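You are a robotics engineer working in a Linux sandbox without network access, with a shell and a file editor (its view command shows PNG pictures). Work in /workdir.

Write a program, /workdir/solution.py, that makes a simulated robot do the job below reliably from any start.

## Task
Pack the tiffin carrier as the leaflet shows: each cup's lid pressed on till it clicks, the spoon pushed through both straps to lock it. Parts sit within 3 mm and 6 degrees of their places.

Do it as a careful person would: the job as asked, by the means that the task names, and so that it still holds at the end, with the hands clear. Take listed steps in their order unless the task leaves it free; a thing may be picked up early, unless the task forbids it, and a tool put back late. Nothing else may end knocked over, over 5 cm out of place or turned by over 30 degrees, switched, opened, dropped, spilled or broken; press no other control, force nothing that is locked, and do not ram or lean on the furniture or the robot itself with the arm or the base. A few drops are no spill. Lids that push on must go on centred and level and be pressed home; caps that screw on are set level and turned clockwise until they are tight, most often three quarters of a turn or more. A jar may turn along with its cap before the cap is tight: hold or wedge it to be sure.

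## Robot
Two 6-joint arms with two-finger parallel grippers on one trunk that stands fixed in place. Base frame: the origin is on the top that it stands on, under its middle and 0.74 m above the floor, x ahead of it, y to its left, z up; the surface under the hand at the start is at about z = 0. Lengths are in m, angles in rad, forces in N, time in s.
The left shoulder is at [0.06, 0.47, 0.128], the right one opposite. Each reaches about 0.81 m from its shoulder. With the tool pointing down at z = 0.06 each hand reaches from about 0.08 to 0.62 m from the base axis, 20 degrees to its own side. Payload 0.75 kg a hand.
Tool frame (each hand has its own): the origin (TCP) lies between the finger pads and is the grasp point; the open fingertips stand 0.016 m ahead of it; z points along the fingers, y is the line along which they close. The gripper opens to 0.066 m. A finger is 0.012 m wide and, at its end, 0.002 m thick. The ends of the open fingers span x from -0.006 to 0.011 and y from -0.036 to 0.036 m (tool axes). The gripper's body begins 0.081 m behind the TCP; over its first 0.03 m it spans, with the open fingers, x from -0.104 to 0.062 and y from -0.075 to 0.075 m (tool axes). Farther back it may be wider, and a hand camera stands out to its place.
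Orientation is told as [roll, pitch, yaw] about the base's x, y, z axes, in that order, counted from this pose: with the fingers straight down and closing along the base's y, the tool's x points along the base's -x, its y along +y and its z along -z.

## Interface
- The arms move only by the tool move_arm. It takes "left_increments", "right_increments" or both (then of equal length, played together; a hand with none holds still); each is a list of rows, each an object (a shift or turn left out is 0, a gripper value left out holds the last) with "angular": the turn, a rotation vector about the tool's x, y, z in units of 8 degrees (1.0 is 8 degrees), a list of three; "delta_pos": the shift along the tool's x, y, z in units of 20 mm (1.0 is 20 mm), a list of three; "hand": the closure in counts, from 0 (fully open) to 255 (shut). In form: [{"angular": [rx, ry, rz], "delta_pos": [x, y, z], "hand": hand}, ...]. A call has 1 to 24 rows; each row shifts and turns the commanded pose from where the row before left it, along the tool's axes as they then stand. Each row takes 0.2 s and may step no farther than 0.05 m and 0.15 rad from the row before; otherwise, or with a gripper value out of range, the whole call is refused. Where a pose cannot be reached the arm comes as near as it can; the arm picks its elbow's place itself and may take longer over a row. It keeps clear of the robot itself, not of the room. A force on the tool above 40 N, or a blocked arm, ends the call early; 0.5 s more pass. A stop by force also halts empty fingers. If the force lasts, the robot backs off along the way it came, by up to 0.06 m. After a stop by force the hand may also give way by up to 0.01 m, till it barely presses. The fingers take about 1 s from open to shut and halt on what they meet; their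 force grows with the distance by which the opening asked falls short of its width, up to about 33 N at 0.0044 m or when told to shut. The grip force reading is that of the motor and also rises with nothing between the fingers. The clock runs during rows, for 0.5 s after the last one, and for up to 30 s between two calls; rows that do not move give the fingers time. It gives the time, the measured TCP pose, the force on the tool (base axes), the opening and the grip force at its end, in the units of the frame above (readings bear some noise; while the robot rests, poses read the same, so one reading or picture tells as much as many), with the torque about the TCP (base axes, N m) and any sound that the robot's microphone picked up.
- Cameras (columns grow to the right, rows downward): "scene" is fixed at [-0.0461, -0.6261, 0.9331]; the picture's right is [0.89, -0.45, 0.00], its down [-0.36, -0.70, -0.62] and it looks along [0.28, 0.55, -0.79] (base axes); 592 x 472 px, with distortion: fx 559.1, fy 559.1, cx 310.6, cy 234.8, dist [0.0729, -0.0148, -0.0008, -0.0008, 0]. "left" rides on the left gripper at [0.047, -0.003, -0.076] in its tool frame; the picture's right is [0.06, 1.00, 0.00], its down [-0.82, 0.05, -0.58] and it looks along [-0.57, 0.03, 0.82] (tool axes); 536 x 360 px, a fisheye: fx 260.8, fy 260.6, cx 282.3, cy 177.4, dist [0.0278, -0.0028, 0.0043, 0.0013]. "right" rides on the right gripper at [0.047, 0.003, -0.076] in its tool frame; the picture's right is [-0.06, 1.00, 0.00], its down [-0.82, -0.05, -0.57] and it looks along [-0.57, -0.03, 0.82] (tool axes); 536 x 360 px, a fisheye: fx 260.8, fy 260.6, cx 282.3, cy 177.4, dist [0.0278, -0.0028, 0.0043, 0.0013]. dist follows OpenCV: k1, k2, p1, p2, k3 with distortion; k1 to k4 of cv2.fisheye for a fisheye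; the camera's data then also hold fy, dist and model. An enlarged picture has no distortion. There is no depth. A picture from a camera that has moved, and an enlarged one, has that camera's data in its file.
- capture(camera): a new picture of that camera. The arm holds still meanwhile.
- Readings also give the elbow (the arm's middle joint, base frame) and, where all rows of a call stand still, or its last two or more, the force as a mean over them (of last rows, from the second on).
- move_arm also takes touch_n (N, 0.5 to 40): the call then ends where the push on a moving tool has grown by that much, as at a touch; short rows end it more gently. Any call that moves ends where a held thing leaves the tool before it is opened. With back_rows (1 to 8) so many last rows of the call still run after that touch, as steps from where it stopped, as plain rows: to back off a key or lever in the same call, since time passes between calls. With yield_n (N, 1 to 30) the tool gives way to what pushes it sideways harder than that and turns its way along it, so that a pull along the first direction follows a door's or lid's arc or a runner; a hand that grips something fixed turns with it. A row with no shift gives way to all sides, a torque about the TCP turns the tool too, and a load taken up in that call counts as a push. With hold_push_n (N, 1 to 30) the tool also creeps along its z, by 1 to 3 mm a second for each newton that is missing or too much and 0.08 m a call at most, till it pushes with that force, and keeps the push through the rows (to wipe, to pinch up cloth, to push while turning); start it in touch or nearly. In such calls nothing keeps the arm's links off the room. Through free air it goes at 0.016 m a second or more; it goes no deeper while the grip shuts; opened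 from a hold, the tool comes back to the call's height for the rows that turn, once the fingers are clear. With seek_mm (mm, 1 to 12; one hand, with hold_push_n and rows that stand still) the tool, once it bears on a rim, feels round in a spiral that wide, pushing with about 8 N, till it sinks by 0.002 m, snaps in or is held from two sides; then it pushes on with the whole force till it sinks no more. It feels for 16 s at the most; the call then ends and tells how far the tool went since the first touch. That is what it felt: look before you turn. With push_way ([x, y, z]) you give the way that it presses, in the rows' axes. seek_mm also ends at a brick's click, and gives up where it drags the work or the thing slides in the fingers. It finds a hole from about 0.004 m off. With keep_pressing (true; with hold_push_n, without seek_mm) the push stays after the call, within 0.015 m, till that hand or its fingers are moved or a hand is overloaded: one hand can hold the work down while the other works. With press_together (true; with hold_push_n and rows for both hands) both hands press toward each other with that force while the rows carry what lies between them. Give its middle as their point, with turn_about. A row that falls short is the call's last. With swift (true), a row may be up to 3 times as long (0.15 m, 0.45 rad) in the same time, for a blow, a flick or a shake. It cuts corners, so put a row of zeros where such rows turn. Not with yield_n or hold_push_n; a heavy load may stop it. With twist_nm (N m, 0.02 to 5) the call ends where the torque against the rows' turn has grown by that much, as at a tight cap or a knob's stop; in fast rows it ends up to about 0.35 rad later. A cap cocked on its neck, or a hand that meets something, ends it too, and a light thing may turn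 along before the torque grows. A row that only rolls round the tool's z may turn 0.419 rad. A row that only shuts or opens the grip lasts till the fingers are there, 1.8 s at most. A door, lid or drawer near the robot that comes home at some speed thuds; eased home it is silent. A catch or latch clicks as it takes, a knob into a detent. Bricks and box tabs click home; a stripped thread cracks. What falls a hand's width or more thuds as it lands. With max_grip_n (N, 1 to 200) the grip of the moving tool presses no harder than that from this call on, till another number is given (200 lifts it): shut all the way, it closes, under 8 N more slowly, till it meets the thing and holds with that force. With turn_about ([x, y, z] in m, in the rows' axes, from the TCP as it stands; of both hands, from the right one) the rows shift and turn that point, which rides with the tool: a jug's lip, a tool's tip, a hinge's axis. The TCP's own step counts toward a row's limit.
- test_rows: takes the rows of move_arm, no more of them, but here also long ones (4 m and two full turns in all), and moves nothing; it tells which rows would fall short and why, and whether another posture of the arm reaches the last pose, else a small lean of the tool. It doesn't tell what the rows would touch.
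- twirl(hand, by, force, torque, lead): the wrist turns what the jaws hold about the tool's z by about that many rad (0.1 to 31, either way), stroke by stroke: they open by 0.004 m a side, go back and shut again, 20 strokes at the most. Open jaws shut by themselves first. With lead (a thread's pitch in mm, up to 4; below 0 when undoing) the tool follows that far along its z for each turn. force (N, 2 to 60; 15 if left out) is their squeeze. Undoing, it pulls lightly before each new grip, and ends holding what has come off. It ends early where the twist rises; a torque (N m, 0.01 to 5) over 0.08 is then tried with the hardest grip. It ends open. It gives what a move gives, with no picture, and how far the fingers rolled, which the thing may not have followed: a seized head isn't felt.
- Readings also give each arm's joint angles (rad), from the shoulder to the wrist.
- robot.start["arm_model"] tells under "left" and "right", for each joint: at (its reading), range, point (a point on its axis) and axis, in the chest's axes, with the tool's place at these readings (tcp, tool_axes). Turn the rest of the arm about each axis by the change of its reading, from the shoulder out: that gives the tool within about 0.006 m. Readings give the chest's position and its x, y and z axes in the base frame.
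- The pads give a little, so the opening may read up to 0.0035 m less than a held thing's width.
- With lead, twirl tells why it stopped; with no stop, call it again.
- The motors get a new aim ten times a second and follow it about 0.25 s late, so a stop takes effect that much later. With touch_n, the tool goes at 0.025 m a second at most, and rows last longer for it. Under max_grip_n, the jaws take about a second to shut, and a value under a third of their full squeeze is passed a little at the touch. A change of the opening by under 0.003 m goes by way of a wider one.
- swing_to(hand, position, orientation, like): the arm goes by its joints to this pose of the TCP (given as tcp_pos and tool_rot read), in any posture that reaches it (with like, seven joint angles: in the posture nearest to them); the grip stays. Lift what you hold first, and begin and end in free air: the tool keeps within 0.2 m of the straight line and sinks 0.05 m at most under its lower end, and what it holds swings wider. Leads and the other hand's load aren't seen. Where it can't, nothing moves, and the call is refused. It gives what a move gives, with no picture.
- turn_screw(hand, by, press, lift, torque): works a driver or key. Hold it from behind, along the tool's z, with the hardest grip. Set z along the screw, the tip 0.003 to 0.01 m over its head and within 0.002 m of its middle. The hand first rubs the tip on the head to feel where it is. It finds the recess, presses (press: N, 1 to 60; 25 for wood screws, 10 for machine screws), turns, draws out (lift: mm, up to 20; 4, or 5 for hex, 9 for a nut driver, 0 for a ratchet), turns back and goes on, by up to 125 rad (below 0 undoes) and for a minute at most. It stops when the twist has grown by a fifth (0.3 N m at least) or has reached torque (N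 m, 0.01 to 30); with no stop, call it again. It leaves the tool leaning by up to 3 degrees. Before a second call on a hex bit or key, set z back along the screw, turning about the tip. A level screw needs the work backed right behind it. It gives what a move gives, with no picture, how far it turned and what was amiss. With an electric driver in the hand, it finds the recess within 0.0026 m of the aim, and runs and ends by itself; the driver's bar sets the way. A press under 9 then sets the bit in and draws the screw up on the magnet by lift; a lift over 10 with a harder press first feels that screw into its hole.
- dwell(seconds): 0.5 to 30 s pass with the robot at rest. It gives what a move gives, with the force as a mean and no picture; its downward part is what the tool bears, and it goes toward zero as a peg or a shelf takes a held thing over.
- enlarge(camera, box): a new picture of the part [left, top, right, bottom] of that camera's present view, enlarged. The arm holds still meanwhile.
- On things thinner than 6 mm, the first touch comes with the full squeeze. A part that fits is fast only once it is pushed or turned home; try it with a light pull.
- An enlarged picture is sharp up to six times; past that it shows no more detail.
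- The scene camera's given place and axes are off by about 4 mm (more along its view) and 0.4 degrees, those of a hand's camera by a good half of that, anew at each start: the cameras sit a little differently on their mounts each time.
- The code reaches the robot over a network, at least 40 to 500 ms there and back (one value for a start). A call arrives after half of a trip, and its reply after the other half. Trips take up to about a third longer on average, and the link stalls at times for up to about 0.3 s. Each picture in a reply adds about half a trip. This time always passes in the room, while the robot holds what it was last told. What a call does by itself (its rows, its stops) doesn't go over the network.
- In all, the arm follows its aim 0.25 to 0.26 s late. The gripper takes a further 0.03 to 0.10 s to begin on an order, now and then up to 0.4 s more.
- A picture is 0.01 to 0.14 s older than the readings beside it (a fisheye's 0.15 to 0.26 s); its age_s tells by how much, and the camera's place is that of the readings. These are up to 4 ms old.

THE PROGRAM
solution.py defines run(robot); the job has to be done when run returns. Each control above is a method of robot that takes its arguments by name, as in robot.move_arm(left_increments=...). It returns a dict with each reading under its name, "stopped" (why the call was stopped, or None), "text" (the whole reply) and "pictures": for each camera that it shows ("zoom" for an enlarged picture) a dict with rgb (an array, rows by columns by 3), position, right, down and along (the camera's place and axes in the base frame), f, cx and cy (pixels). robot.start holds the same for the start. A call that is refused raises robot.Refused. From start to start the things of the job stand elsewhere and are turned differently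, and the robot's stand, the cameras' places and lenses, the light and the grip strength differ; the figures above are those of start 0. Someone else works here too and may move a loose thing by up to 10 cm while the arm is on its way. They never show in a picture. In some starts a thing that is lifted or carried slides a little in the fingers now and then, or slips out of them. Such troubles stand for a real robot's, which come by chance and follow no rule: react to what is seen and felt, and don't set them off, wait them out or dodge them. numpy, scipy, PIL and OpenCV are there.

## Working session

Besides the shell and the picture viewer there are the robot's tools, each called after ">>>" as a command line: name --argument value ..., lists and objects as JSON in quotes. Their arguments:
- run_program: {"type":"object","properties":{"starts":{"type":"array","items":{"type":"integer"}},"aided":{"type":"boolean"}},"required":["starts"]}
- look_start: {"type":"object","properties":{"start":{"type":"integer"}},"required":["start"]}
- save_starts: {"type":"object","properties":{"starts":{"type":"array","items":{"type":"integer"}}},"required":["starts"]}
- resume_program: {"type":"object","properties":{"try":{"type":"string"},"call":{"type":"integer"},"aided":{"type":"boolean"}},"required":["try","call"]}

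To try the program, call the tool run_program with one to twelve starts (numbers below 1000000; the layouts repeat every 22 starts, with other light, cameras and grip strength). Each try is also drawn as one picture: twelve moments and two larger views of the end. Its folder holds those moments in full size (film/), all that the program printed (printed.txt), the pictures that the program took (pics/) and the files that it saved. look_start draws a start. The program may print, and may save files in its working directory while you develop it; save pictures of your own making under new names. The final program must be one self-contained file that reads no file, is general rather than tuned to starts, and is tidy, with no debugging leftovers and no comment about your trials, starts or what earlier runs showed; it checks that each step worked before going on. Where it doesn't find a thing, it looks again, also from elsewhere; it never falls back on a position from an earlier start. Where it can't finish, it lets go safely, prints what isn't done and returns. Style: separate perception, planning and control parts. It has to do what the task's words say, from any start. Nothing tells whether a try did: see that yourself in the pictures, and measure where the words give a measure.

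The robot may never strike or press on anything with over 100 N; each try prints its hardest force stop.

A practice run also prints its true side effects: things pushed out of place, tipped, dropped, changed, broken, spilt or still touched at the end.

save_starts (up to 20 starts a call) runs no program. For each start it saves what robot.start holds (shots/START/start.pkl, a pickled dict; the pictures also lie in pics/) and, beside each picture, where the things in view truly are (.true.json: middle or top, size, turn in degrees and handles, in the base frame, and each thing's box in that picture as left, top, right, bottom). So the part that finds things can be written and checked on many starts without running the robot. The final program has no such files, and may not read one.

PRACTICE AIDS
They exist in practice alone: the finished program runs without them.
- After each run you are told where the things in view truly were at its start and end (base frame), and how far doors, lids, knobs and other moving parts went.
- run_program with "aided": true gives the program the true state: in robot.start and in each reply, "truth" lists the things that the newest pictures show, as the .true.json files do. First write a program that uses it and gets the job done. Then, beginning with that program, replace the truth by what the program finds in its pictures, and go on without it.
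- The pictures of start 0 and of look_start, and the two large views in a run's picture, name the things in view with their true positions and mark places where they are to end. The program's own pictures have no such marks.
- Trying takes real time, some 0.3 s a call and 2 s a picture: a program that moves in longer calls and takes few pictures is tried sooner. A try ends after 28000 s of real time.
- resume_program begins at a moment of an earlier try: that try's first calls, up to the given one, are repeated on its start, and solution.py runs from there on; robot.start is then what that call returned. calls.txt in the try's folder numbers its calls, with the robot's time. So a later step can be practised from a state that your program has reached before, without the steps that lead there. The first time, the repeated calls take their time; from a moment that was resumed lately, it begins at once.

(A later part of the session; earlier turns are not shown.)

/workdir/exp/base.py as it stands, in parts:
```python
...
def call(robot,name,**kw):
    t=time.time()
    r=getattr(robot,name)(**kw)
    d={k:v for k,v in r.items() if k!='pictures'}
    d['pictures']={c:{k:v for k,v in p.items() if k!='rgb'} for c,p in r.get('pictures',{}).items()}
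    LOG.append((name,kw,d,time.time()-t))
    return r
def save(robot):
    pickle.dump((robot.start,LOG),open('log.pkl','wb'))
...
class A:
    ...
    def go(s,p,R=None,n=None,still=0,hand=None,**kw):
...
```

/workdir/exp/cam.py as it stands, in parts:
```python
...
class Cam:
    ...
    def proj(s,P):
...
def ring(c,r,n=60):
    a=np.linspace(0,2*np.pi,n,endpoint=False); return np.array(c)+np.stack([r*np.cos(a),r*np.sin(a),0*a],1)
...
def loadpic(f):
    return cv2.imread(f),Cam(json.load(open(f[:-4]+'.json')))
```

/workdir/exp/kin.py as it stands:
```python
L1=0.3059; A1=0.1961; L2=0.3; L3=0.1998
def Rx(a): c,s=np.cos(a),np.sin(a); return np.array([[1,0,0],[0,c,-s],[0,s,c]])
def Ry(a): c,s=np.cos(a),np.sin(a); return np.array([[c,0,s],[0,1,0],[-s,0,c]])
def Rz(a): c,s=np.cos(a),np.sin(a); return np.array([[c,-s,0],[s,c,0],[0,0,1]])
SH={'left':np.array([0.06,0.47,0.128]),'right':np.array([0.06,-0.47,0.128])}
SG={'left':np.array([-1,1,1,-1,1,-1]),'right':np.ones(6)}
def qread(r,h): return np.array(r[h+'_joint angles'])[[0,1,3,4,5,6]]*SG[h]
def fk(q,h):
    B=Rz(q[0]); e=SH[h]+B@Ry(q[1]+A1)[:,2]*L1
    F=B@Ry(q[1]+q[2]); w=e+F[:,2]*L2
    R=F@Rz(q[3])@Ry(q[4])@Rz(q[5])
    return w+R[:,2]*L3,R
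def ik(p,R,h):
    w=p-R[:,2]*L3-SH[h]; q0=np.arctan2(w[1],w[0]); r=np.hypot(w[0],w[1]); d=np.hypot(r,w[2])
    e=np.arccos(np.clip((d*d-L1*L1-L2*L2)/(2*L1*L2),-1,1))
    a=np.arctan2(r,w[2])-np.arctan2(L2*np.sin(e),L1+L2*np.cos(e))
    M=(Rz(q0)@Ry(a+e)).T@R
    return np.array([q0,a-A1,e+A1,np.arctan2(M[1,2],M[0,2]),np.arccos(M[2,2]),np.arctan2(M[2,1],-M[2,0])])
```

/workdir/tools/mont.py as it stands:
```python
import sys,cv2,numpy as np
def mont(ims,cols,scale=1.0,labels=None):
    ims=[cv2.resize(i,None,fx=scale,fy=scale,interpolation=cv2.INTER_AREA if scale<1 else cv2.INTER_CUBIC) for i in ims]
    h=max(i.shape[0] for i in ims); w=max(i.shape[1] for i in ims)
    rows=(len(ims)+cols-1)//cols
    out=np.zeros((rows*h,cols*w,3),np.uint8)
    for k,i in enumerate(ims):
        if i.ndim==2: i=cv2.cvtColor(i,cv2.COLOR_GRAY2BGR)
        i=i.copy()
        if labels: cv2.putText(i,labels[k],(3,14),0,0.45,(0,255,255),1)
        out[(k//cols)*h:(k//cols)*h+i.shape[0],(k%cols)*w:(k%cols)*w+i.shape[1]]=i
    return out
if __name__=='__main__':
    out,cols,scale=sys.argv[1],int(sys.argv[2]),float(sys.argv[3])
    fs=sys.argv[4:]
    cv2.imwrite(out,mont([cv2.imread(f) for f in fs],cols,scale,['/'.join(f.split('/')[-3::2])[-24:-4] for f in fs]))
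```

View /workdir/v/a.png

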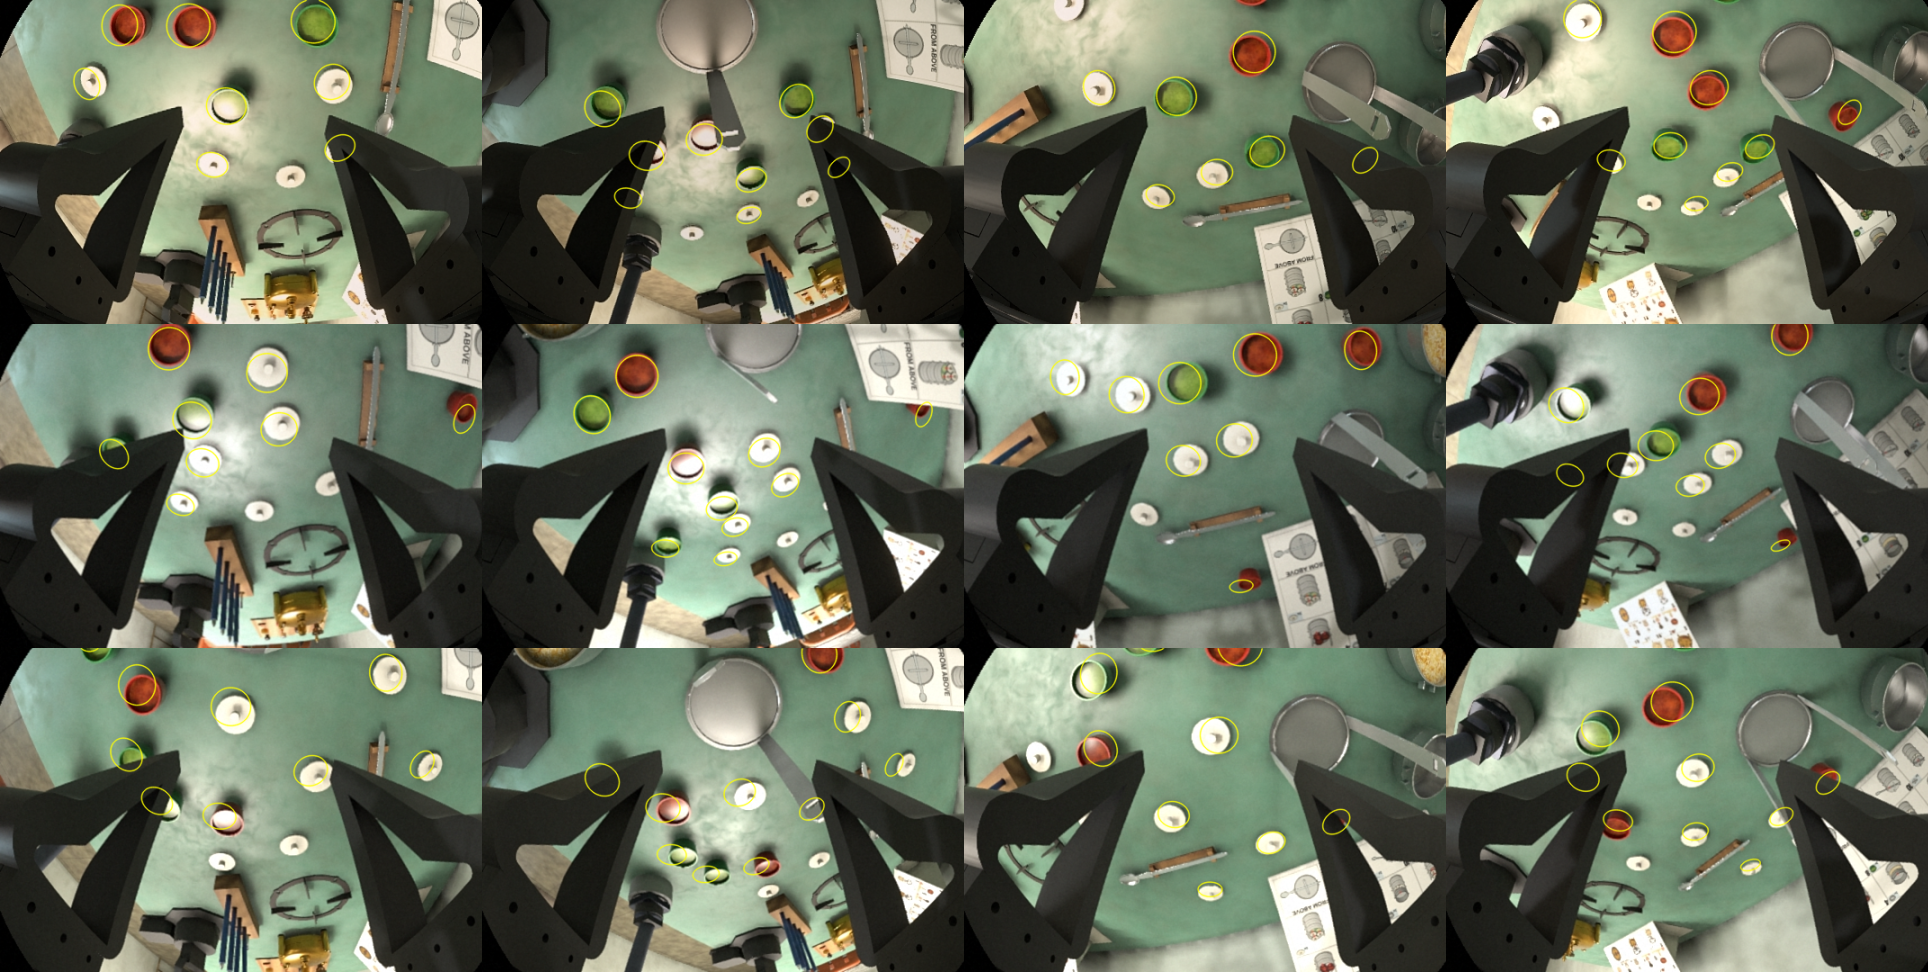

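```bash
cd /workdir; cat exp/base.py exp/kin.py exp/cam.py > solution.py; cat >> solution.py <<'E'
def run(robot):
    s=robot.start
    call(robot,'swing_to',hand='right',position=[0.2,-0.75,0.28],orientation=[0,0,-1.1])
    a=A(robot,'left'); a.go([0.28,max(a.p[1],0.15),0.28]); a.go([0.3,0.47,0.36])
    r=call(robot,'capture',camera='scene'); c=Cam(r['pictures']['scene'])
    def zoom(uv,w=98):
        u=float(np.clip(uv[0]-w/2,0,592-w));v=float(np.clip(uv[1]-w*.4,0,472-w*.8))
        call(robot,'enlarge',camera='scene',box=[int(u),int(v),int(u+w),int(v+w*.8)])
    for t in s['truth']:
        p=np.array(t['centre'])
        if 'frame' in t['name']:
            for z in (0.01,0.1,0.19): zoom(c.proj([p[0],p[1],z]))
        elif 'spoon' in t['name']:
            e=Rz(np.radians(t['yaw']))[:,0]
            for k in (-0.06,0.06): zoom(c.proj(p+e*k))
        else: zoom(c.proj(p))
    if abs(c.p[0]+0.3352)<0.01:
        for uv in ((455,115),(328,105),(402,135),(437,155),(345,150),(380,168),(418,188)): zoom(uv,60)
    save(robot)
E
```

```text
(no output)
```

>>> run_program --starts '[16,17,33]' --aided true

```text
start 16: the program ran to its end; ended at 21 s after 30 calls; force stops 0; side effects: none; picture: runs/006_start16/film.png
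truly, at the start (base frame, m): tiffin frame middle [0.469, 0.291, 0.102], turned 113.0 degrees; rice tier middle [0.244, 0.402, 0.031], turned 87.0 degrees; empty tier middle [0.485, 0.472, 0.031], turned -90.0 degrees; pickle cup middle [0.416, -0.081, 0.016], turned -148.0 degrees; pickle cup middle [0.187, 0.133, 0.016], turned 86.0 degrees; pickle cup middle [0.417, 0.101, 0.016], turned -89.0 degrees; empty tier middle [0.469, 0.708, 0.031], turned -84.0 degrees; chutney cup middle [0.189, 0.042, 0.016], turned -84.0 degrees; chutney cup middle [0.31, 0.029, 0.016], turned -113.0 degrees; chutney cup middle [0.205, 0.276, 0.016], turned 6.0 degrees; tiffin cover middle [0.194, 0.634, 0.025], turned 156.0 degrees; locking spoon middle [0.487, -0.013, 0.013], turned -91.0 degrees; cup lid middle [0.302, -0.084, 0.01], turned -4.0 degrees; cup lid middle [0.105, 0.074, 0.01], turned 110.0 degrees; cup lid middle [0.305, 0.282, 0.01], turned -28.0 degrees; cup lid middle [0.195, -0.135, 0.01], turned 68.0 degrees
truly, at the end (base frame, m): tiffin frame middle [0.469, 0.291, 0.102], turned 113.0 degrees; rice tier middle [0.244, 0.402, 0.031], turned 87.0 degrees; empty tier middle [0.485, 0.472, 0.031], turned -90.0 degrees; pickle cup middle [0.416, -0.081, 0.016], turned -148.0 degrees; pickle cup middle [0.187, 0.133, 0.016], turned 86.0 degrees; pickle cup middle [0.417, 0.101, 0.016], turned -89.0 degrees; empty tier middle [0.469, 0.708, 0.031], turned -84.0 degrees; chutney cup middle [0.189, 0.042, 0.016], turned -84.0 degrees; chutney cup middle [0.31, 0.029, 0.016], turned -113.0 degrees; chutney cup middle [0.205, 0.276, 0.016], turned 6.0 degrees; tiffin cover middle [0.194, 0.634, 0.025], turned 156.0 degrees; locking spoon middle [0.487, -0.013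, 0.013], turned -91.0 degrees; cup lid middle [0.302, -0.084, 0.01], turned -4.0 degrees; cup lid middle [0.105, 0.074, 0.01], turned 110.0 degrees; cup lid middle [0.305, 0.282, 0.01], turned -28.0 degrees; cup lid middle [0.195, -0.135, 0.01], turned 68.0 degrees

start 17: the program ran to its end; ended at 12 s after 23 calls; force stops 0; side effects: none; picture: runs/006_start17/film.png
truly, at the start (base frame, m): tiffin frame middle [0.389, 0.076, 0.102], turned -86.0 degrees; rice tier middle [0.161, 0.136, 0.031], turned -86.0 degrees; empty tier middle [0.44, 0.247, 0.031], turned -178.0 degrees; pickle cup middle [0.139, -0.083, 0.016], turned -164.0 degrees; pickle cup middle [0.123, -0.217, 0.016], turned -56.0 degrees; pickle cup middle [0.437, -0.061, 0.016], turned -97.0 degrees; empty tier middle [0.43, 0.453, 0.031], turned -143.0 degrees; chutney cup middle [0.201, 0.004, 0.016], turned 154.0 degrees; chutney cup middle [0.228, -0.113, 0.016], turned -130.0 degrees; chutney cup middle [0.588, -0.24, 0.016], turned 167.0 degrees; tiffin cover middle [0.148, 0.324, 0.025], turned 2.0 degrees; locking spoon middle [0.491, -0.267, 0.013], turned -89.0 degrees; cup lid middle [0.325, -0.106, 0.01], turned -15.0 degrees; cup lid middle [0.276, -0.211, 0.01], turned -67.0 degrees; cup lid middle [0.404, -0.207, 0.01], turned 29.0 degrees; cup lid middle [0.126, -0.347, 0.01], turned 40.0 degrees
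truly, at the end (base frame, m): tiffin frame middle [0.389, 0.076, 0.102], turned -86.0 degrees; rice tier middle [0.161, 0.136, 0.031], turned -86.0 degrees; empty tier middle [0.44, 0.247, 0.031], turned -178.0 degrees; pickle cup middle [0.139, -0.083, 0.016], turned -164.0 degrees; pickle cup middle [0.123, -0.217, 0.016], turned -56.0 degrees; pickle cup middle [0.437, -0.061, 0.016], turned -97.0 degrees; empty tier middle [0.43, 0.453, 0.031], turned -143.0 degrees; chutney cup middle [0.201, 0.004, 0.016], turned 154.0 degrees; chutney cup middle [0.228, -0.113, 0.016], turned -130.0 degrees; chutney cup middle [0.588, -0.24, 0.016], turned 167.0 degrees; tiffin cover middle [0.148, 0.324, 0.025], turned 2.0 degrees; locking spoon middle [0.491, -0.267, 0.013], turned -89.0 degrees; cup lid middle [0.325, -0.106, 0.01], turned -15.0 degrees; cup lid middle [0.276, -0.211, 0.01], turned -67.0 degrees; cup lid middle [0.404, -0.207, 0.01], turned 29.0 degrees; cup lid middle [0.126, -0.347, 0.01], turned 40.0 degrees

start 33: the program ran to its end; ended at 14 s after 23 calls; force stops 0; side effects: none; picture: runs/006_start33/film.png
truly, at the start (base frame, m): tiffin frame middle [0.429, 0.28, 0.102], turned 20.0 degrees; rice tier middle [0.258, 0.454, 0.031], turned 177.0 degrees; empty tier middle [0.431, 0.513, 0.031], turned -99.0 degrees; pickle cup middle [0.263, 0.308, 0.016], turned -65.0 degrees; pickle cup middle [0.242, 0.159, 0.016], turned -145.0 degrees; pickle cup middle [0.692, 0.025, 0.016], turned -35.0 degrees; empty tier middle [0.508, 0.746, 0.031], turned -145.0 degrees; chutney cup middle [0.248, 0.058, 0.016], turned -91.0 degrees; chutney cup middle [0.181, 0.304, 0.016], turned 95.0 degrees; chutney cup middle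 [0.103, 0.031, 0.016], turned -153.0 degrees; tiffin cover middle [0.317, 0.72, 0.025], turned 81.0 degrees; locking spoon middle [0.505, 0.0, 0.013], turned -92.0 degrees; cup lid middle [0.237, -0.025, 0.01], turned 180.0 degrees; cup lid middle [0.169, -0.108, 0.01], turned -60.0 degrees; cup lid middle [0.357, 0.101, 0.01], turned 79.0 degrees; cup lid middle [0.365, 0.015, 0.01], turned -9.0 degrees
truly, at the end (base frame, m): tiffin frame middle [0.429, 0.28, 0.102], turned 20.0 degrees; rice tier middle [0.258, 0.454, 0.031], turned 177.0 degrees; empty tier middle [0.431, 0.513, 0.031], turned -99.0 degrees; pickle cup middle [0.263, 0.308, 0.016], turned -65.0 degrees; pickle cup middle [0.242, 0.159, 0.016], turned -145.0 degrees; pickle cup middle [0.692, 0.025, 0.016], turned -35.0 degrees; empty tier middle [0.508, 0.746, 0.031], turned -145.0 degrees; chutney cup middle [0.248, 0.058, 0.016], turned -91.0 degrees; chutney cup middle [0.181, 0.304, 0.016], turned 95.0 degrees; chutney cup middle [0.103, 0.031, 0.016], turned -153.0 degrees; tiffin cover middle [0.317, 0.72, 0.025], turned 81.0 degrees; locking spoon middle [0.505, 0.0, 0.013], turned -92.0 degrees; cup lid middle [0.237, -0.025, 0.01], turned 180.0 degrees; cup lid middle [0.169, -0.108, 0.01], turned -60.0 degrees; cup lid middle [0.357, 0.101, 0.01], turned 79.0 degrees; cup lid middle [0.365, 0.015, 0.01], turned -9.0 degrees
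```

```bash
cd /workdir; P=runs/006_start16/pics; ls $P/*.png | tail -8; python3 tools/mont.py v/a.png 3 1 $(ls $P/*.png | tail -7 | head -6)
```

```text
runs/006_start16/pics/026_zoom.png
runs/006_start16/pics/027_zoom.png
runs/006_start16/pics/028_zoom.png
runs/006_start16/pics/029_zoom.png
runs/006_start16/pics/030_zoom.png
runs/006_start16/pics/031_zoom.png
runs/006_start16/pics/032_zoom.png
runs/006_start16/pics/033_zoom.png
```

View /workdir/v/a.png

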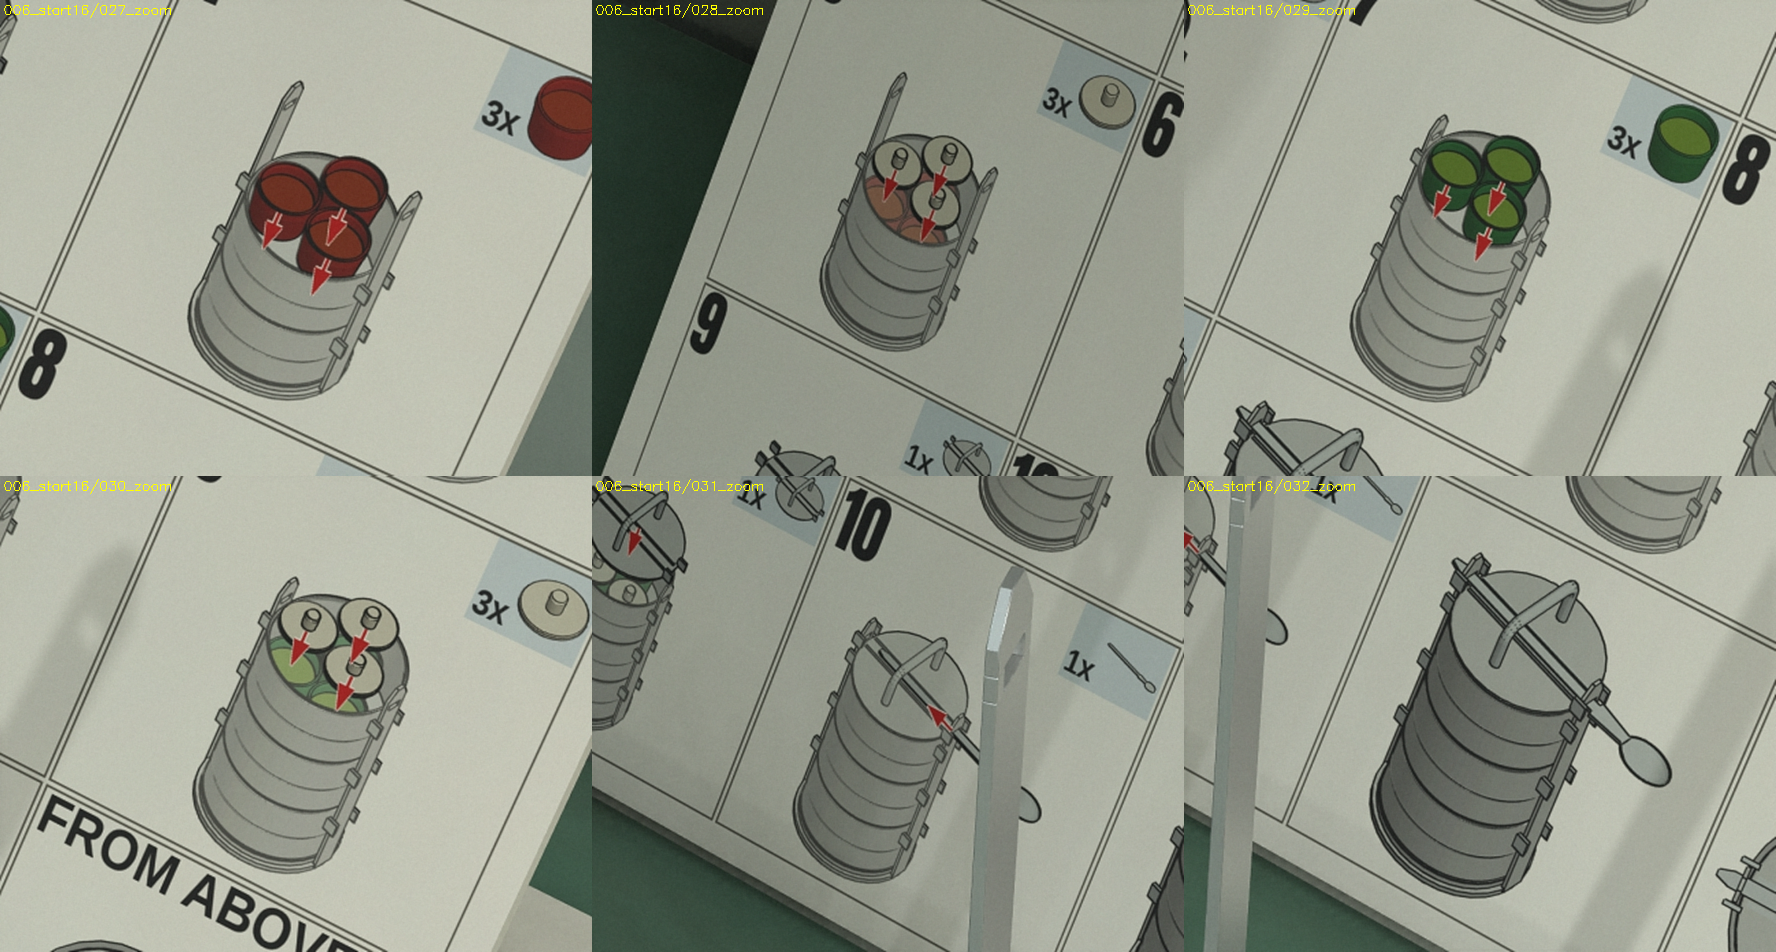

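```bash
cd /workdir; P=runs/006_start17/pics; Q=runs/006_start33/pics; ls $P/*.png | head -6 | tr '\n' ' ';  python3 tools/mont.py v/a.png 3 1 $P/{007,009,010,013,019,020,021,025,011}_zoom.png;
```

```text
runs/006_start17/pics/000_left.png runs/006_start17/pics/000_right.png runs/006_start17/pics/000_scene.png runs/006_start17/pics/005_scene.png runs/006_start17/pics/006_zoom.png runs/006_start17/pics/007_zoom.png [ WARN:0@0.059] global loadsave.cpp:275 findDecoder imread_('runs/006_start17/pics/025_zoom.png'): can't open/read file: check file path/integrity
Traceback (most recent call last):
  File "/workdir/tools/mont.py", line 16, in <module>
    cv2.imwrite(out,mont([cv2.imread(f) for f in fs],cols,scale,['/'.join(f.split('/')[-3::2])[-24:-4] for f in fs]))
                    ~~~~^^^^^^^^^^^^^^^^^^^^^^^^^^^^^^^^^^^^^^^^^^^^^^^^^^^^^^^^^^^^^^^^^^^^^^^^^^^^^^^^^^^^^^^^^^^^
  File "/workdir/tools/mont.py", line 3, in mont
    ims=[cv2.resize(i,None,fx=scale,fy=scale,interpolation=cv2.INTER_AREA if scale<1 else cv2.INTER_CUBIC) for i in ims]
         ~~~~~~~~~~^^^^^^^^^^^^^^^^^^^^^^^^^^^^^^^^^^^^^^^^^^^^^^^^^^^^^^^^^^^^^^^^^^^^^^^^^^^^^^^^^^^^^^^
cv2.error: OpenCV(4.12.0) /io/opencv/modules/imgproc/src/resize.cpp:4208: error: (-215:Assertion failed) !ssize.empty() in function 'resize'
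```

View /workdir/v/a.png

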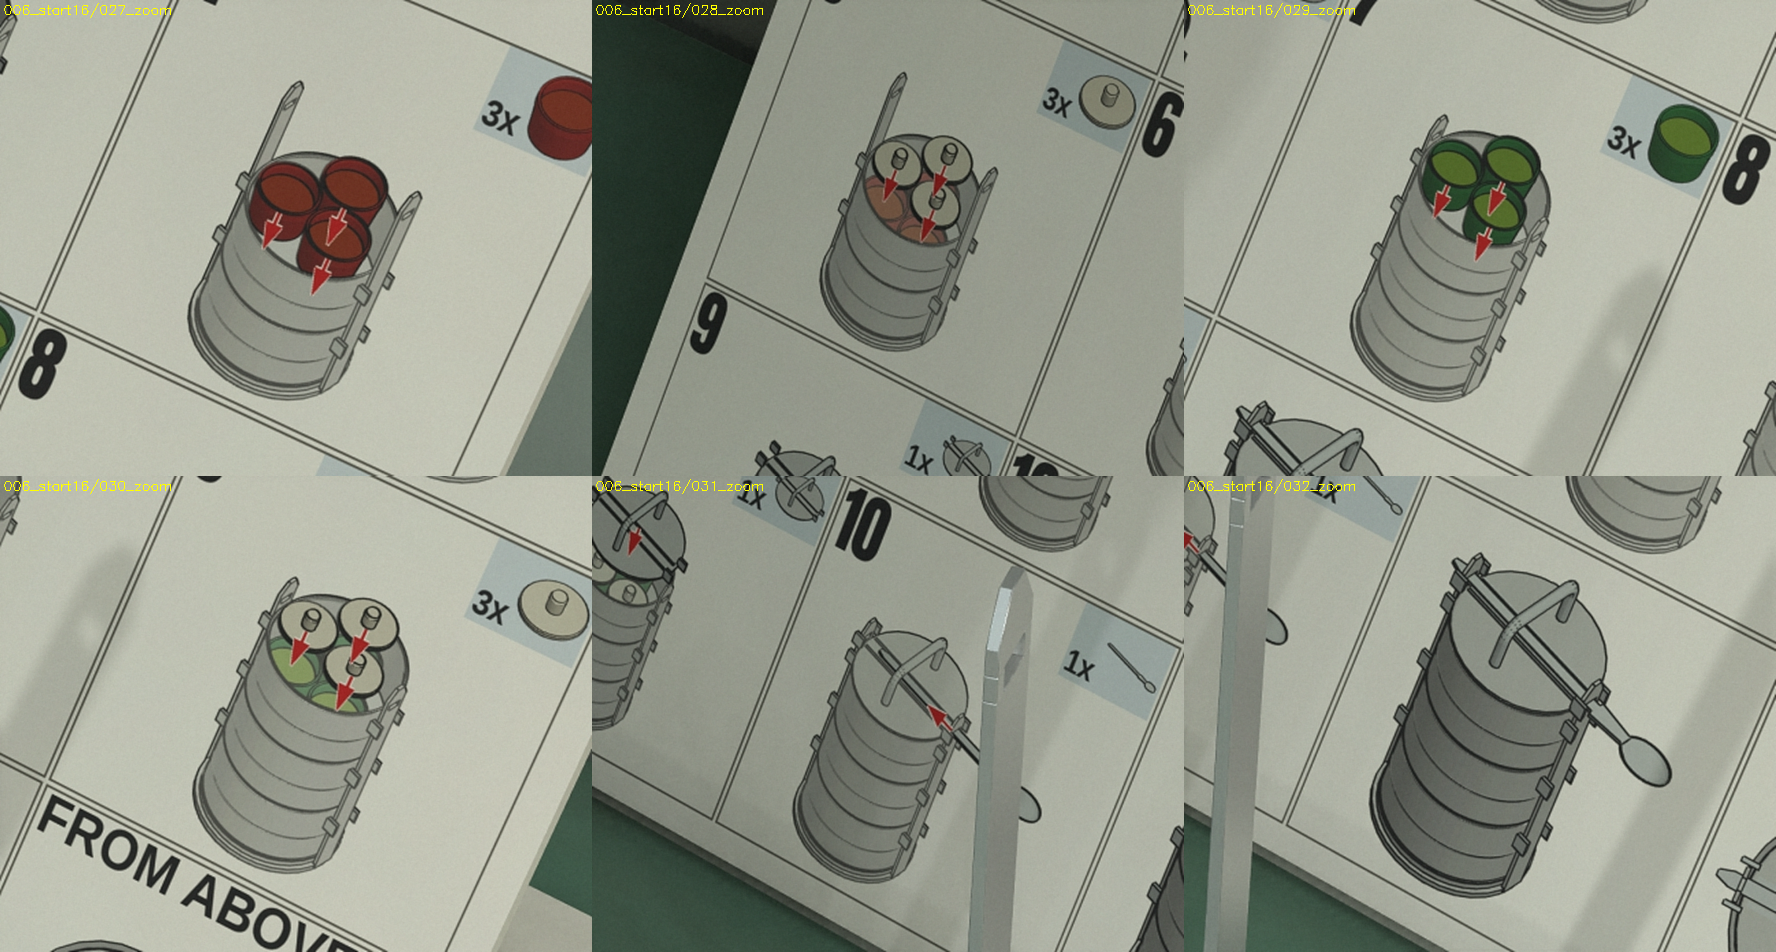

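```bash
cd /workdir; rm v/*; P=runs/006_start17/pics; python3 tools/mont.py v/a.png 3 1 $P/{006,008,009,010,012,018,019,020,024}_zoom.png;
```

```text
(no output)
```

View /workdir/v/a.png

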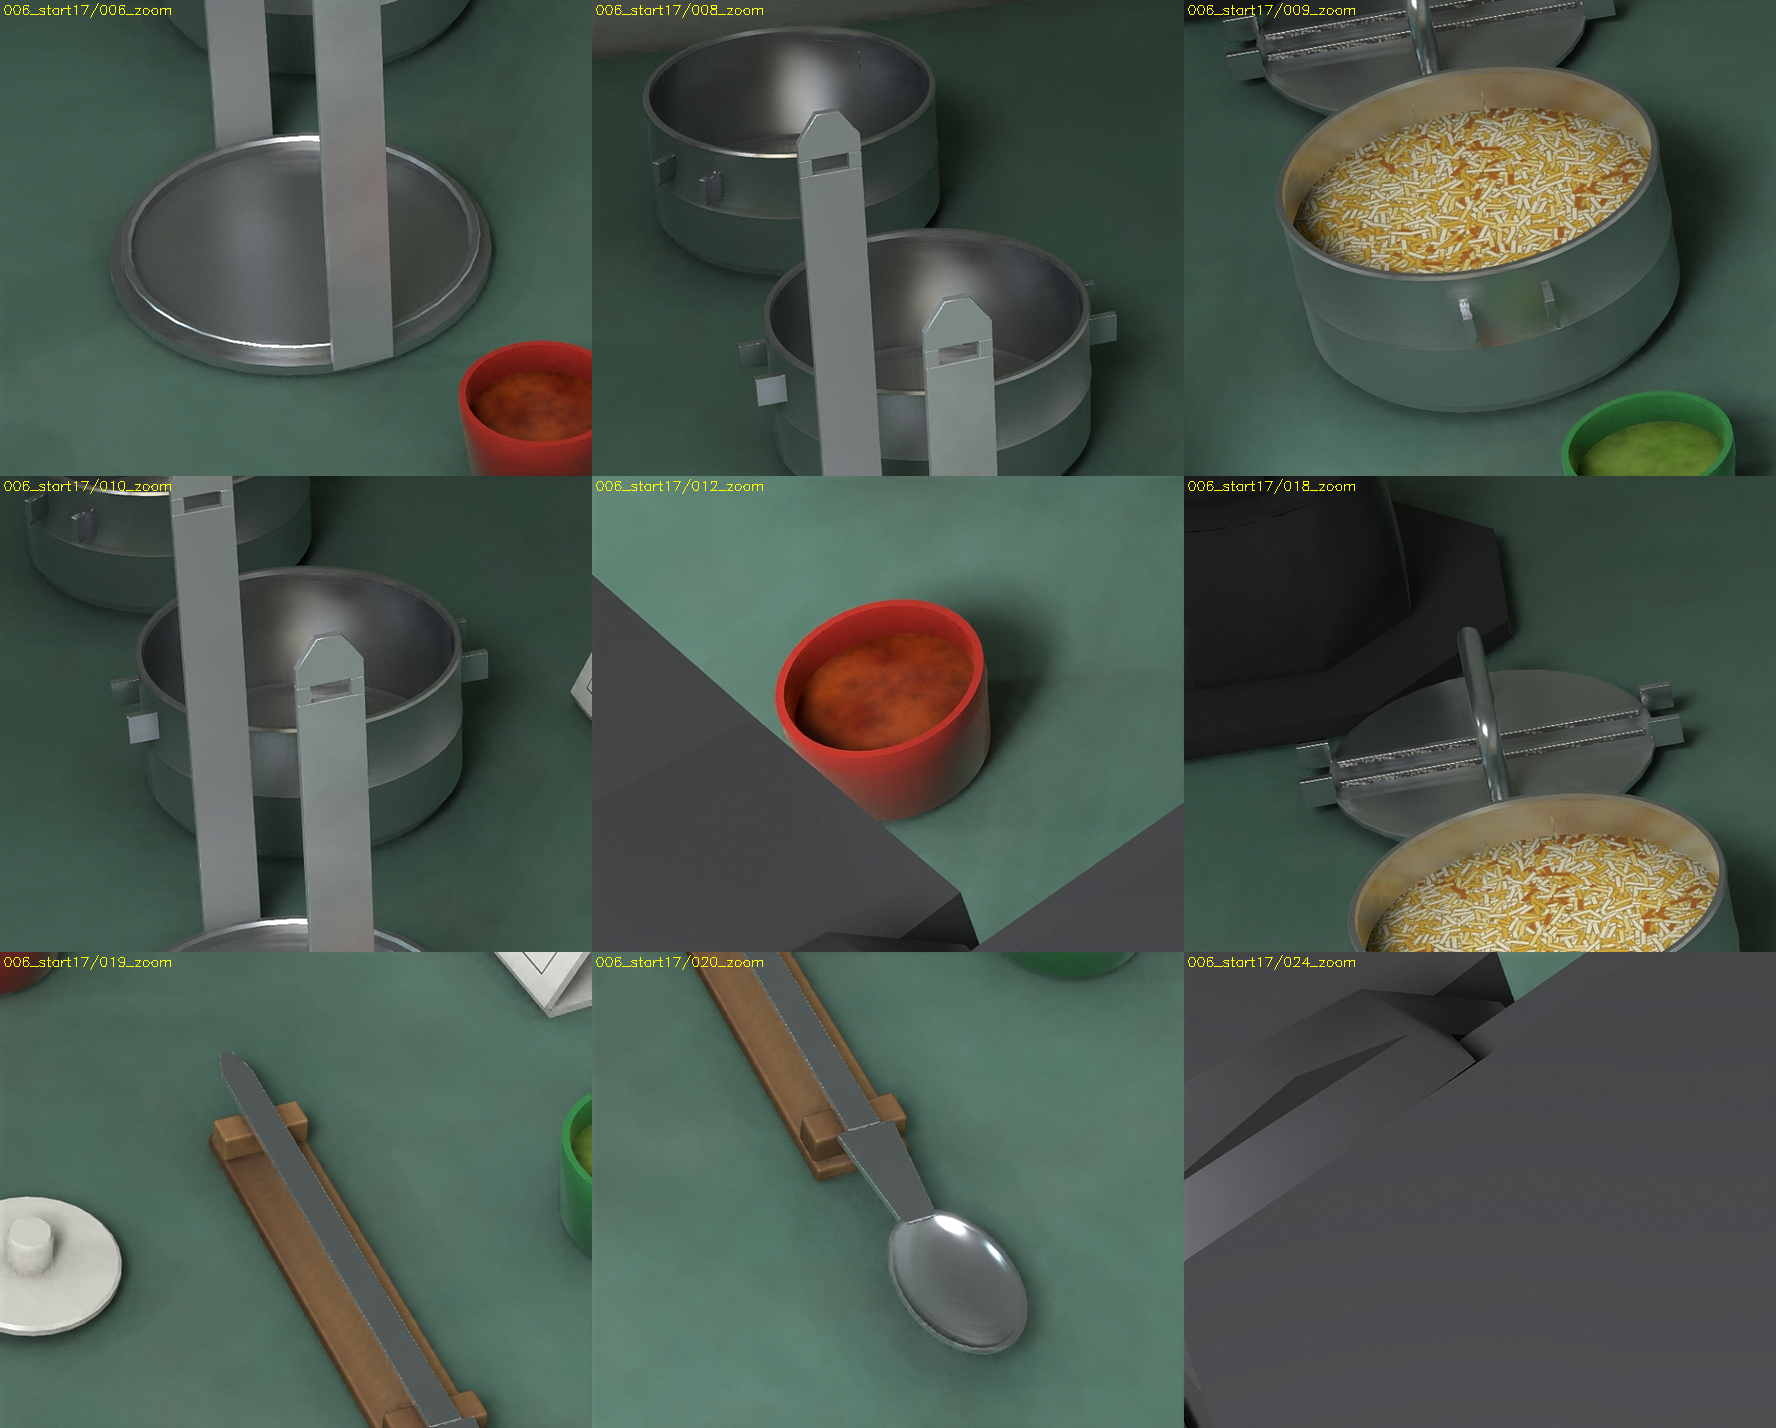

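```bash
cd /workdir; cat > exp/geo.py <<'E'
exec(open('exp/base.py').read()); exec(open('exp/kin.py').read()); exec(open('exp/cam.py').read())
import sys; sys.path.insert(0,'tools'); from mont import mont
from scipy.optimize import least_squares, minimize
from scipy import ndimage as ndi
np.set_printoptions(precision=2,suppress=True,linewidth=200)
def grad(im,s=1.0):
    g=cv2.GaussianBlur(im.astype(np.float32),(0,0),s); return cv2.Sobel(g,-1,1,0)/8,cv2.Sobel(g,-1,0,1)/8
def samp(a,uv): 
    sh=uv.shape[:-1]; u=uv.reshape(-1,sh[-1],2).astype(np.float32)
    return cv2.remap(a,u[...,0],u[...,1],cv2.INTER_LINEAR).reshape(sh+(-1,))
def sc(G,uv,sat=4):
    t=np.roll(uv,-1,-2)-np.roll(uv,1,-2); t/=np.linalg.norm(t,axis=-1,keepdims=True)
    gx,gy=samp(G[0],uv),samp(G[1],uv)
    m=np.linalg.norm(gx*t[...,1:]-gy*t[...,:1],axis=-1); return (m/(m+sat)).mean(-1)
def shiftfit(im,c,rings,w=45):
    G=grad(im,1.2); d=np.stack(np.meshgrid(np.arange(-w,w+1.),np.arange(-w,w+1.)),-1).reshape(-1,1,2)
    U=[c.proj(r) for r in rings]
    s=sum(sc(G,u+d) for u in U); b=d[s.argmax()]
    d=b+d/w*1.5; s=sum(sc(G,u+d) for u in U)
    return d[s.argmax(),0],s.max()/len(U)
def load(st):
    s,L=pickle.load(open(f'runs/006_start{st}/log.pkl','rb'))
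    fs=iter(sorted(glob.glob(f'runs/006_start{st}/pics/*zoom.png'))); T=s['truth']
    for t in T: t['pics']=[loadpic(next(fs)) for i in range(3 if 'frame' in t['name'] else 2 if 'spoon' in t['name'] else 1)]
    obs=[]
    for t in T:
        n=t['name'];im,c=t['pics'][0]
        if n.endswith('cup'): z,rs=0.032,(0.027,0.0245)
        elif n.endswith('tier'): z,rs=0.062,(0.0645,0.0625)
        else: continue
        P=t['centre'][:2]+[z]; d,q=shiftfit(im,c,[ring(P,r,90) for r in rs])
        if q>0.4: obs.append((c,P,c.proj(P)+d))
    p0,Ra=c.p.copy(),c.R.copy()
    def res(x):
        for t in T:
            for im,c in t['pics']: c.p=p0+x[:3]; c.R=Rot.from_rotvec(x[3:]).as_matrix()@Ra
        return np.concatenate([c.proj(P)-u for c,P,u in obs]+[x/0.005])
    r=least_squares(res,np.zeros(6),loss='soft_l1'); res(r.x); print(st,len(obs),r.x*1e3,np.abs(r.fun[:-6]).max())
    return T
def rect(pic,o,ex,ey,xr,yr,k=5,gain=1.5):
    im,c=pic; X,Y=np.meshgrid(np.arange(xr[0],xr[1],1/k),np.arange(yr[1],yr[0],-1/k))
    uv=c.proj(np.array(o)+(X[...,None]*ex+Y[...,None]*ey)*1e-3).astype(np.float32)
    out=np.clip(cv2.remap(im,uv[...,0],uv[...,1],cv2.INTER_CUBIC)*float(gain),0,255).astype(np.uint8)
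    for x in range(xr[0],xr[1],10):
        cv2.putText(out,str(x),(int((x-xr[0])*k)-6,10),0,0.3,(0,255,255))
        for y in range(yr[0],yr[1],10): cv2.circle(out,(int((x-xr[0])*k),int((yr[1]-y)*k)),1,(0,255,255) if x and y else (0,0,255),-1)
    for y in range(yr[0],yr[1],10): cv2.putText(out,str(y),(0,int((yr[1]-y)*k)+3),0,0.3,(0,255,255))
    return out
E
cat > exp/geo1.py <<'E'
exec(open('exp/geo.py').read())
D={st:load(st) for st in (16,17,33)}
pickle.dump({st:[{**t,'pics':[(im,c.__dict__) for im,c in t['pics']]} for t in T] for st,T in D.items()},open('exp/geo.pkl','wb'))
# (r,z) edge maps for round parts
ims=[]
for key,z0,rs,rr,zr in (('cup',.032,(.027,.0245),(0,32),(-4,38)),('lid',.007,(.027,),(0,32),(-4,38)),('tier',.062,(.0645,.0625),(48,74),(-4,68)),('frame',0.009,(.063,),(48,74),(-4,68)),('cover',.006,(.0645,),(48,74),(-4,68))):
    r=np.arange(*rr,0.1);z=np.arange(zr[1],zr[0],-0.1); acc=0;n=0
    for st,T in D.items():
        for t in T:
            if not t['name'].endswith(key): continue
            im,c=t['pics'][0]; G=grad(im,0.8); P=np.array(t['centre'][:2]+[0])
            d,q=shiftfit(im,c,[ring(P+[0,0,z0],x,90) for x in rs],2) if key in('cup','tier') else (0,1)
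            if q<0.35: continue
            U=ring([0,0,0],1,90)
            acc=acc+np.array([sc(G,c.proj(P+U*r[:,None,None]*1e-3+[0,0,zz*1e-3])+d) for zz in z]); n+=1
    acc/=n
    pk=np.argwhere((acc==ndi.maximum_filter(acc,11))); pk=sorted(pk,key=lambda p:-acc[tuple(p)])[:7]
    print(key,n,[(round(float(r[j]),1),round(float(z[i]),1),round(float(acc[i,j]),2)) for i,j in pk])
    ims.append((acc/acc.max()*255).astype(np.uint8))
cv2.imwrite('v/a.png',mont(ims,5))
E
python3 exp/geo1.py
```

```text
16 9 [ 1.97  3.75 -4.96 -3.56 -0.34  3.48] 1.4647052368886762
17 9 [ 1.33 -1.87 -3.06  3.07  4.67 -1.02] 1.7757659225218845
33 8 [-0.61  0.16 -8.2  -5.06  3.5  -0.81] 1.5207283607501552
cup 18 [(24.9, 32.1, 0.8), (27.2, 32.1, 0.79), (27.4, 29.6, 0.59), (25.1, 29.9, 0.57), (24.2, 21.6, 0.55), (26.6, 19.0, 0.49), (24.4, 2.5, 0.49)]
lid 12 [(27.2, 6.8, 0.84), (6.1, 19.9, 0.61), (6.7, 19.1, 0.61), (0.1, 2.1, 0.54), (8.7, 10.3, 0.47), (8.5, 13.1, 0.47), (8.9, 11.6, 0.47)]
tier 8 [(61.9, 63.0, 0.69), (64.6, 61.7, 0.68), (64.1, 62.9, 0.66), (61.5, 61.1, 0.63), (63.9, 7.8, 0.51), (64.6, 32.5, 0.44), (48.8, 50.6, 0.43)]
frame 3 [(60.9, 9.5, 0.68), (64.7, 10.0, 0.66), (68.9, 5.5, 0.62), (63.6, 8.6, 0.59), (62.2, 11.0, 0.58), (60.9, 11.7, 0.57), (60.7, 6.3, 0.56)]
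cover 3 [(64.2, 8.8, 0.57), (66.9, 7.4, 0.36), (67.9, 6.2, 0.36), (66.3, 2.7, 0.35), (66.1, 14.2, 0.34), (64.8, 14.9, 0.34), (61.5, -2.2, 0.33)]<string>:12: RuntimeWarning: invalid value encountered in divide
/workdir/exp/geo1.py:19: RuntimeWarning: invalid value encountered in cast
  ims.append((acc/acc.max()*255).astype(np.uint8))
```

View /workdir/v/a.png

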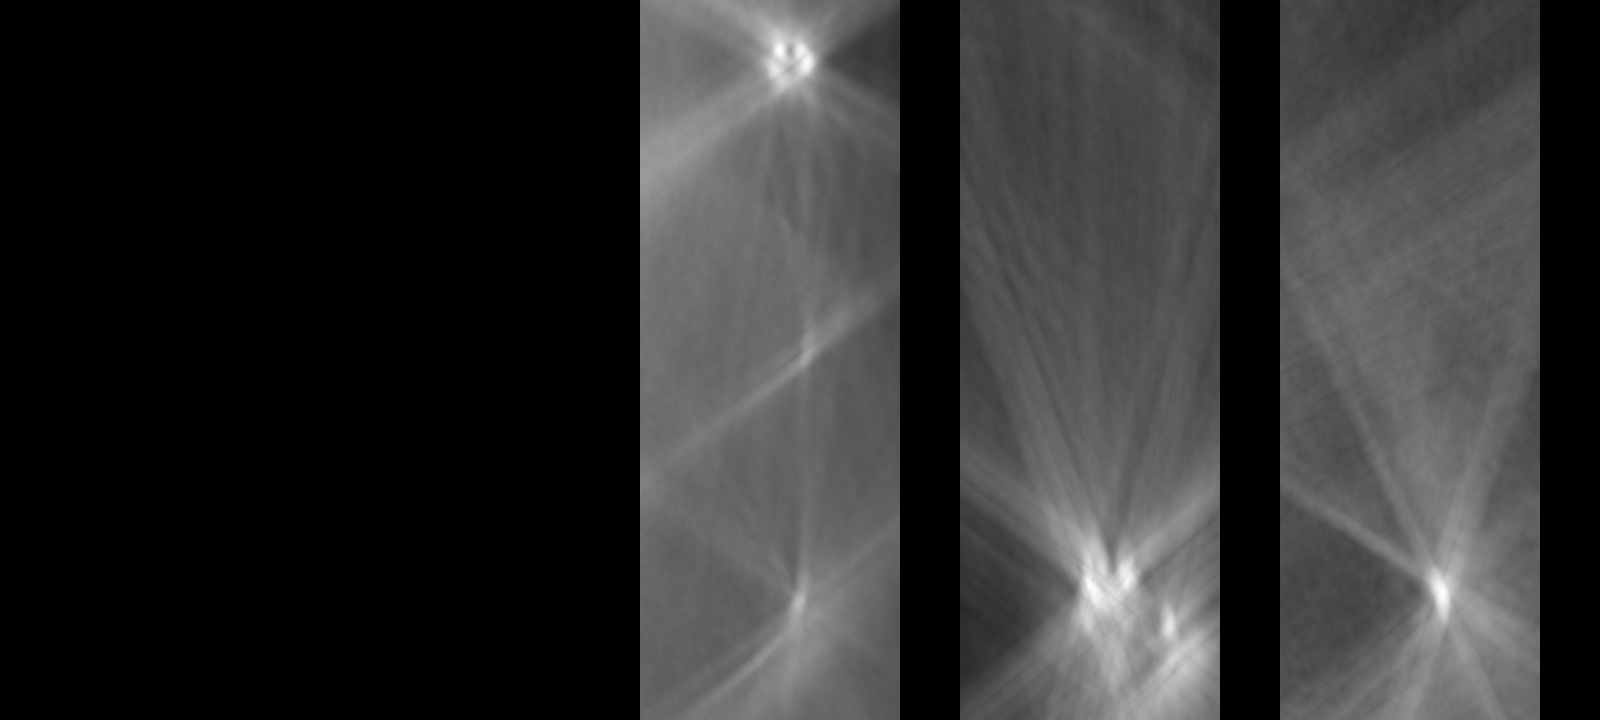

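```bash
cd /workdir; cat > exp/geo2.py <<'E'
exec(open('exp/geo.py').read())
D=pickle.load(open('exp/geo.pkl','rb'))
def get(st,name,k=0):
    t=[t for t in D[st] if name in t['name']][k]; pics=[]
    for im,d in t['pics']:
        c=Cam.__new__(Cam); c.__dict__=d; pics.append((im,c))
    return np.array(t['centre'][:2]+[0]),Rz(np.radians(t['yaw'])).T,pics
def stack(ims,ax):
    m=max(i.shape[1-ax] for i in ims)
    return np.concatenate([np.pad(i,[(0,m-i.shape[0]) if ax==1 else (0,4),(0,m-i.shape[1]) if ax==0 else (0,4),(0,0)]) for i in ims],ax)
if __name__=='__main__':
    o,(x,y,z),p=get(17,'spoon'); a=[rect(p[0],o+z*0.0145,x,y,(-130,10),(-20,20),6),rect(p[1],o+z*0.0145,x,y,(10,130),(-20,20),6)]
    o,(x,y,z),p=get(33,'cover'); b=[rect(p[0],o+z*0.012,x,y,(-80,80),(-50,50),5,2.5)]
    o,(x,y,z),p=get(17,'frame'); b+=[rect(p[2],o+x*0.069,y,z,(-20,20),(160,210),10)]
    o,(x,y,z),p=get(17,'rice'); b+=[rect(p[0],o+x*0.074,y,z,(-20,20),(20,70),10)]
    o,(x,y,z),p=get(33,'cover'); c=[rect(p[0],o,y,z,(-50,50),(0,60),5,2.5)]
    o,(x,y,z),p=get(17,'cover'); c+=[rect(p[0],o-y*0.015,x,z,(-80,80),(-10,50),5,2)]
    o,(x,y,z),p=get(16,'frame'); c+=[rect(p[2],o+y*0.011,x,z,(-80,-50),(180,210),10)]
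    cv2.imwrite('v/a.png',stack([stack(a,1),stack(b,1),stack(c,1)],0))
E
python3 exp/geo2.py
```

```text
(no output)
```

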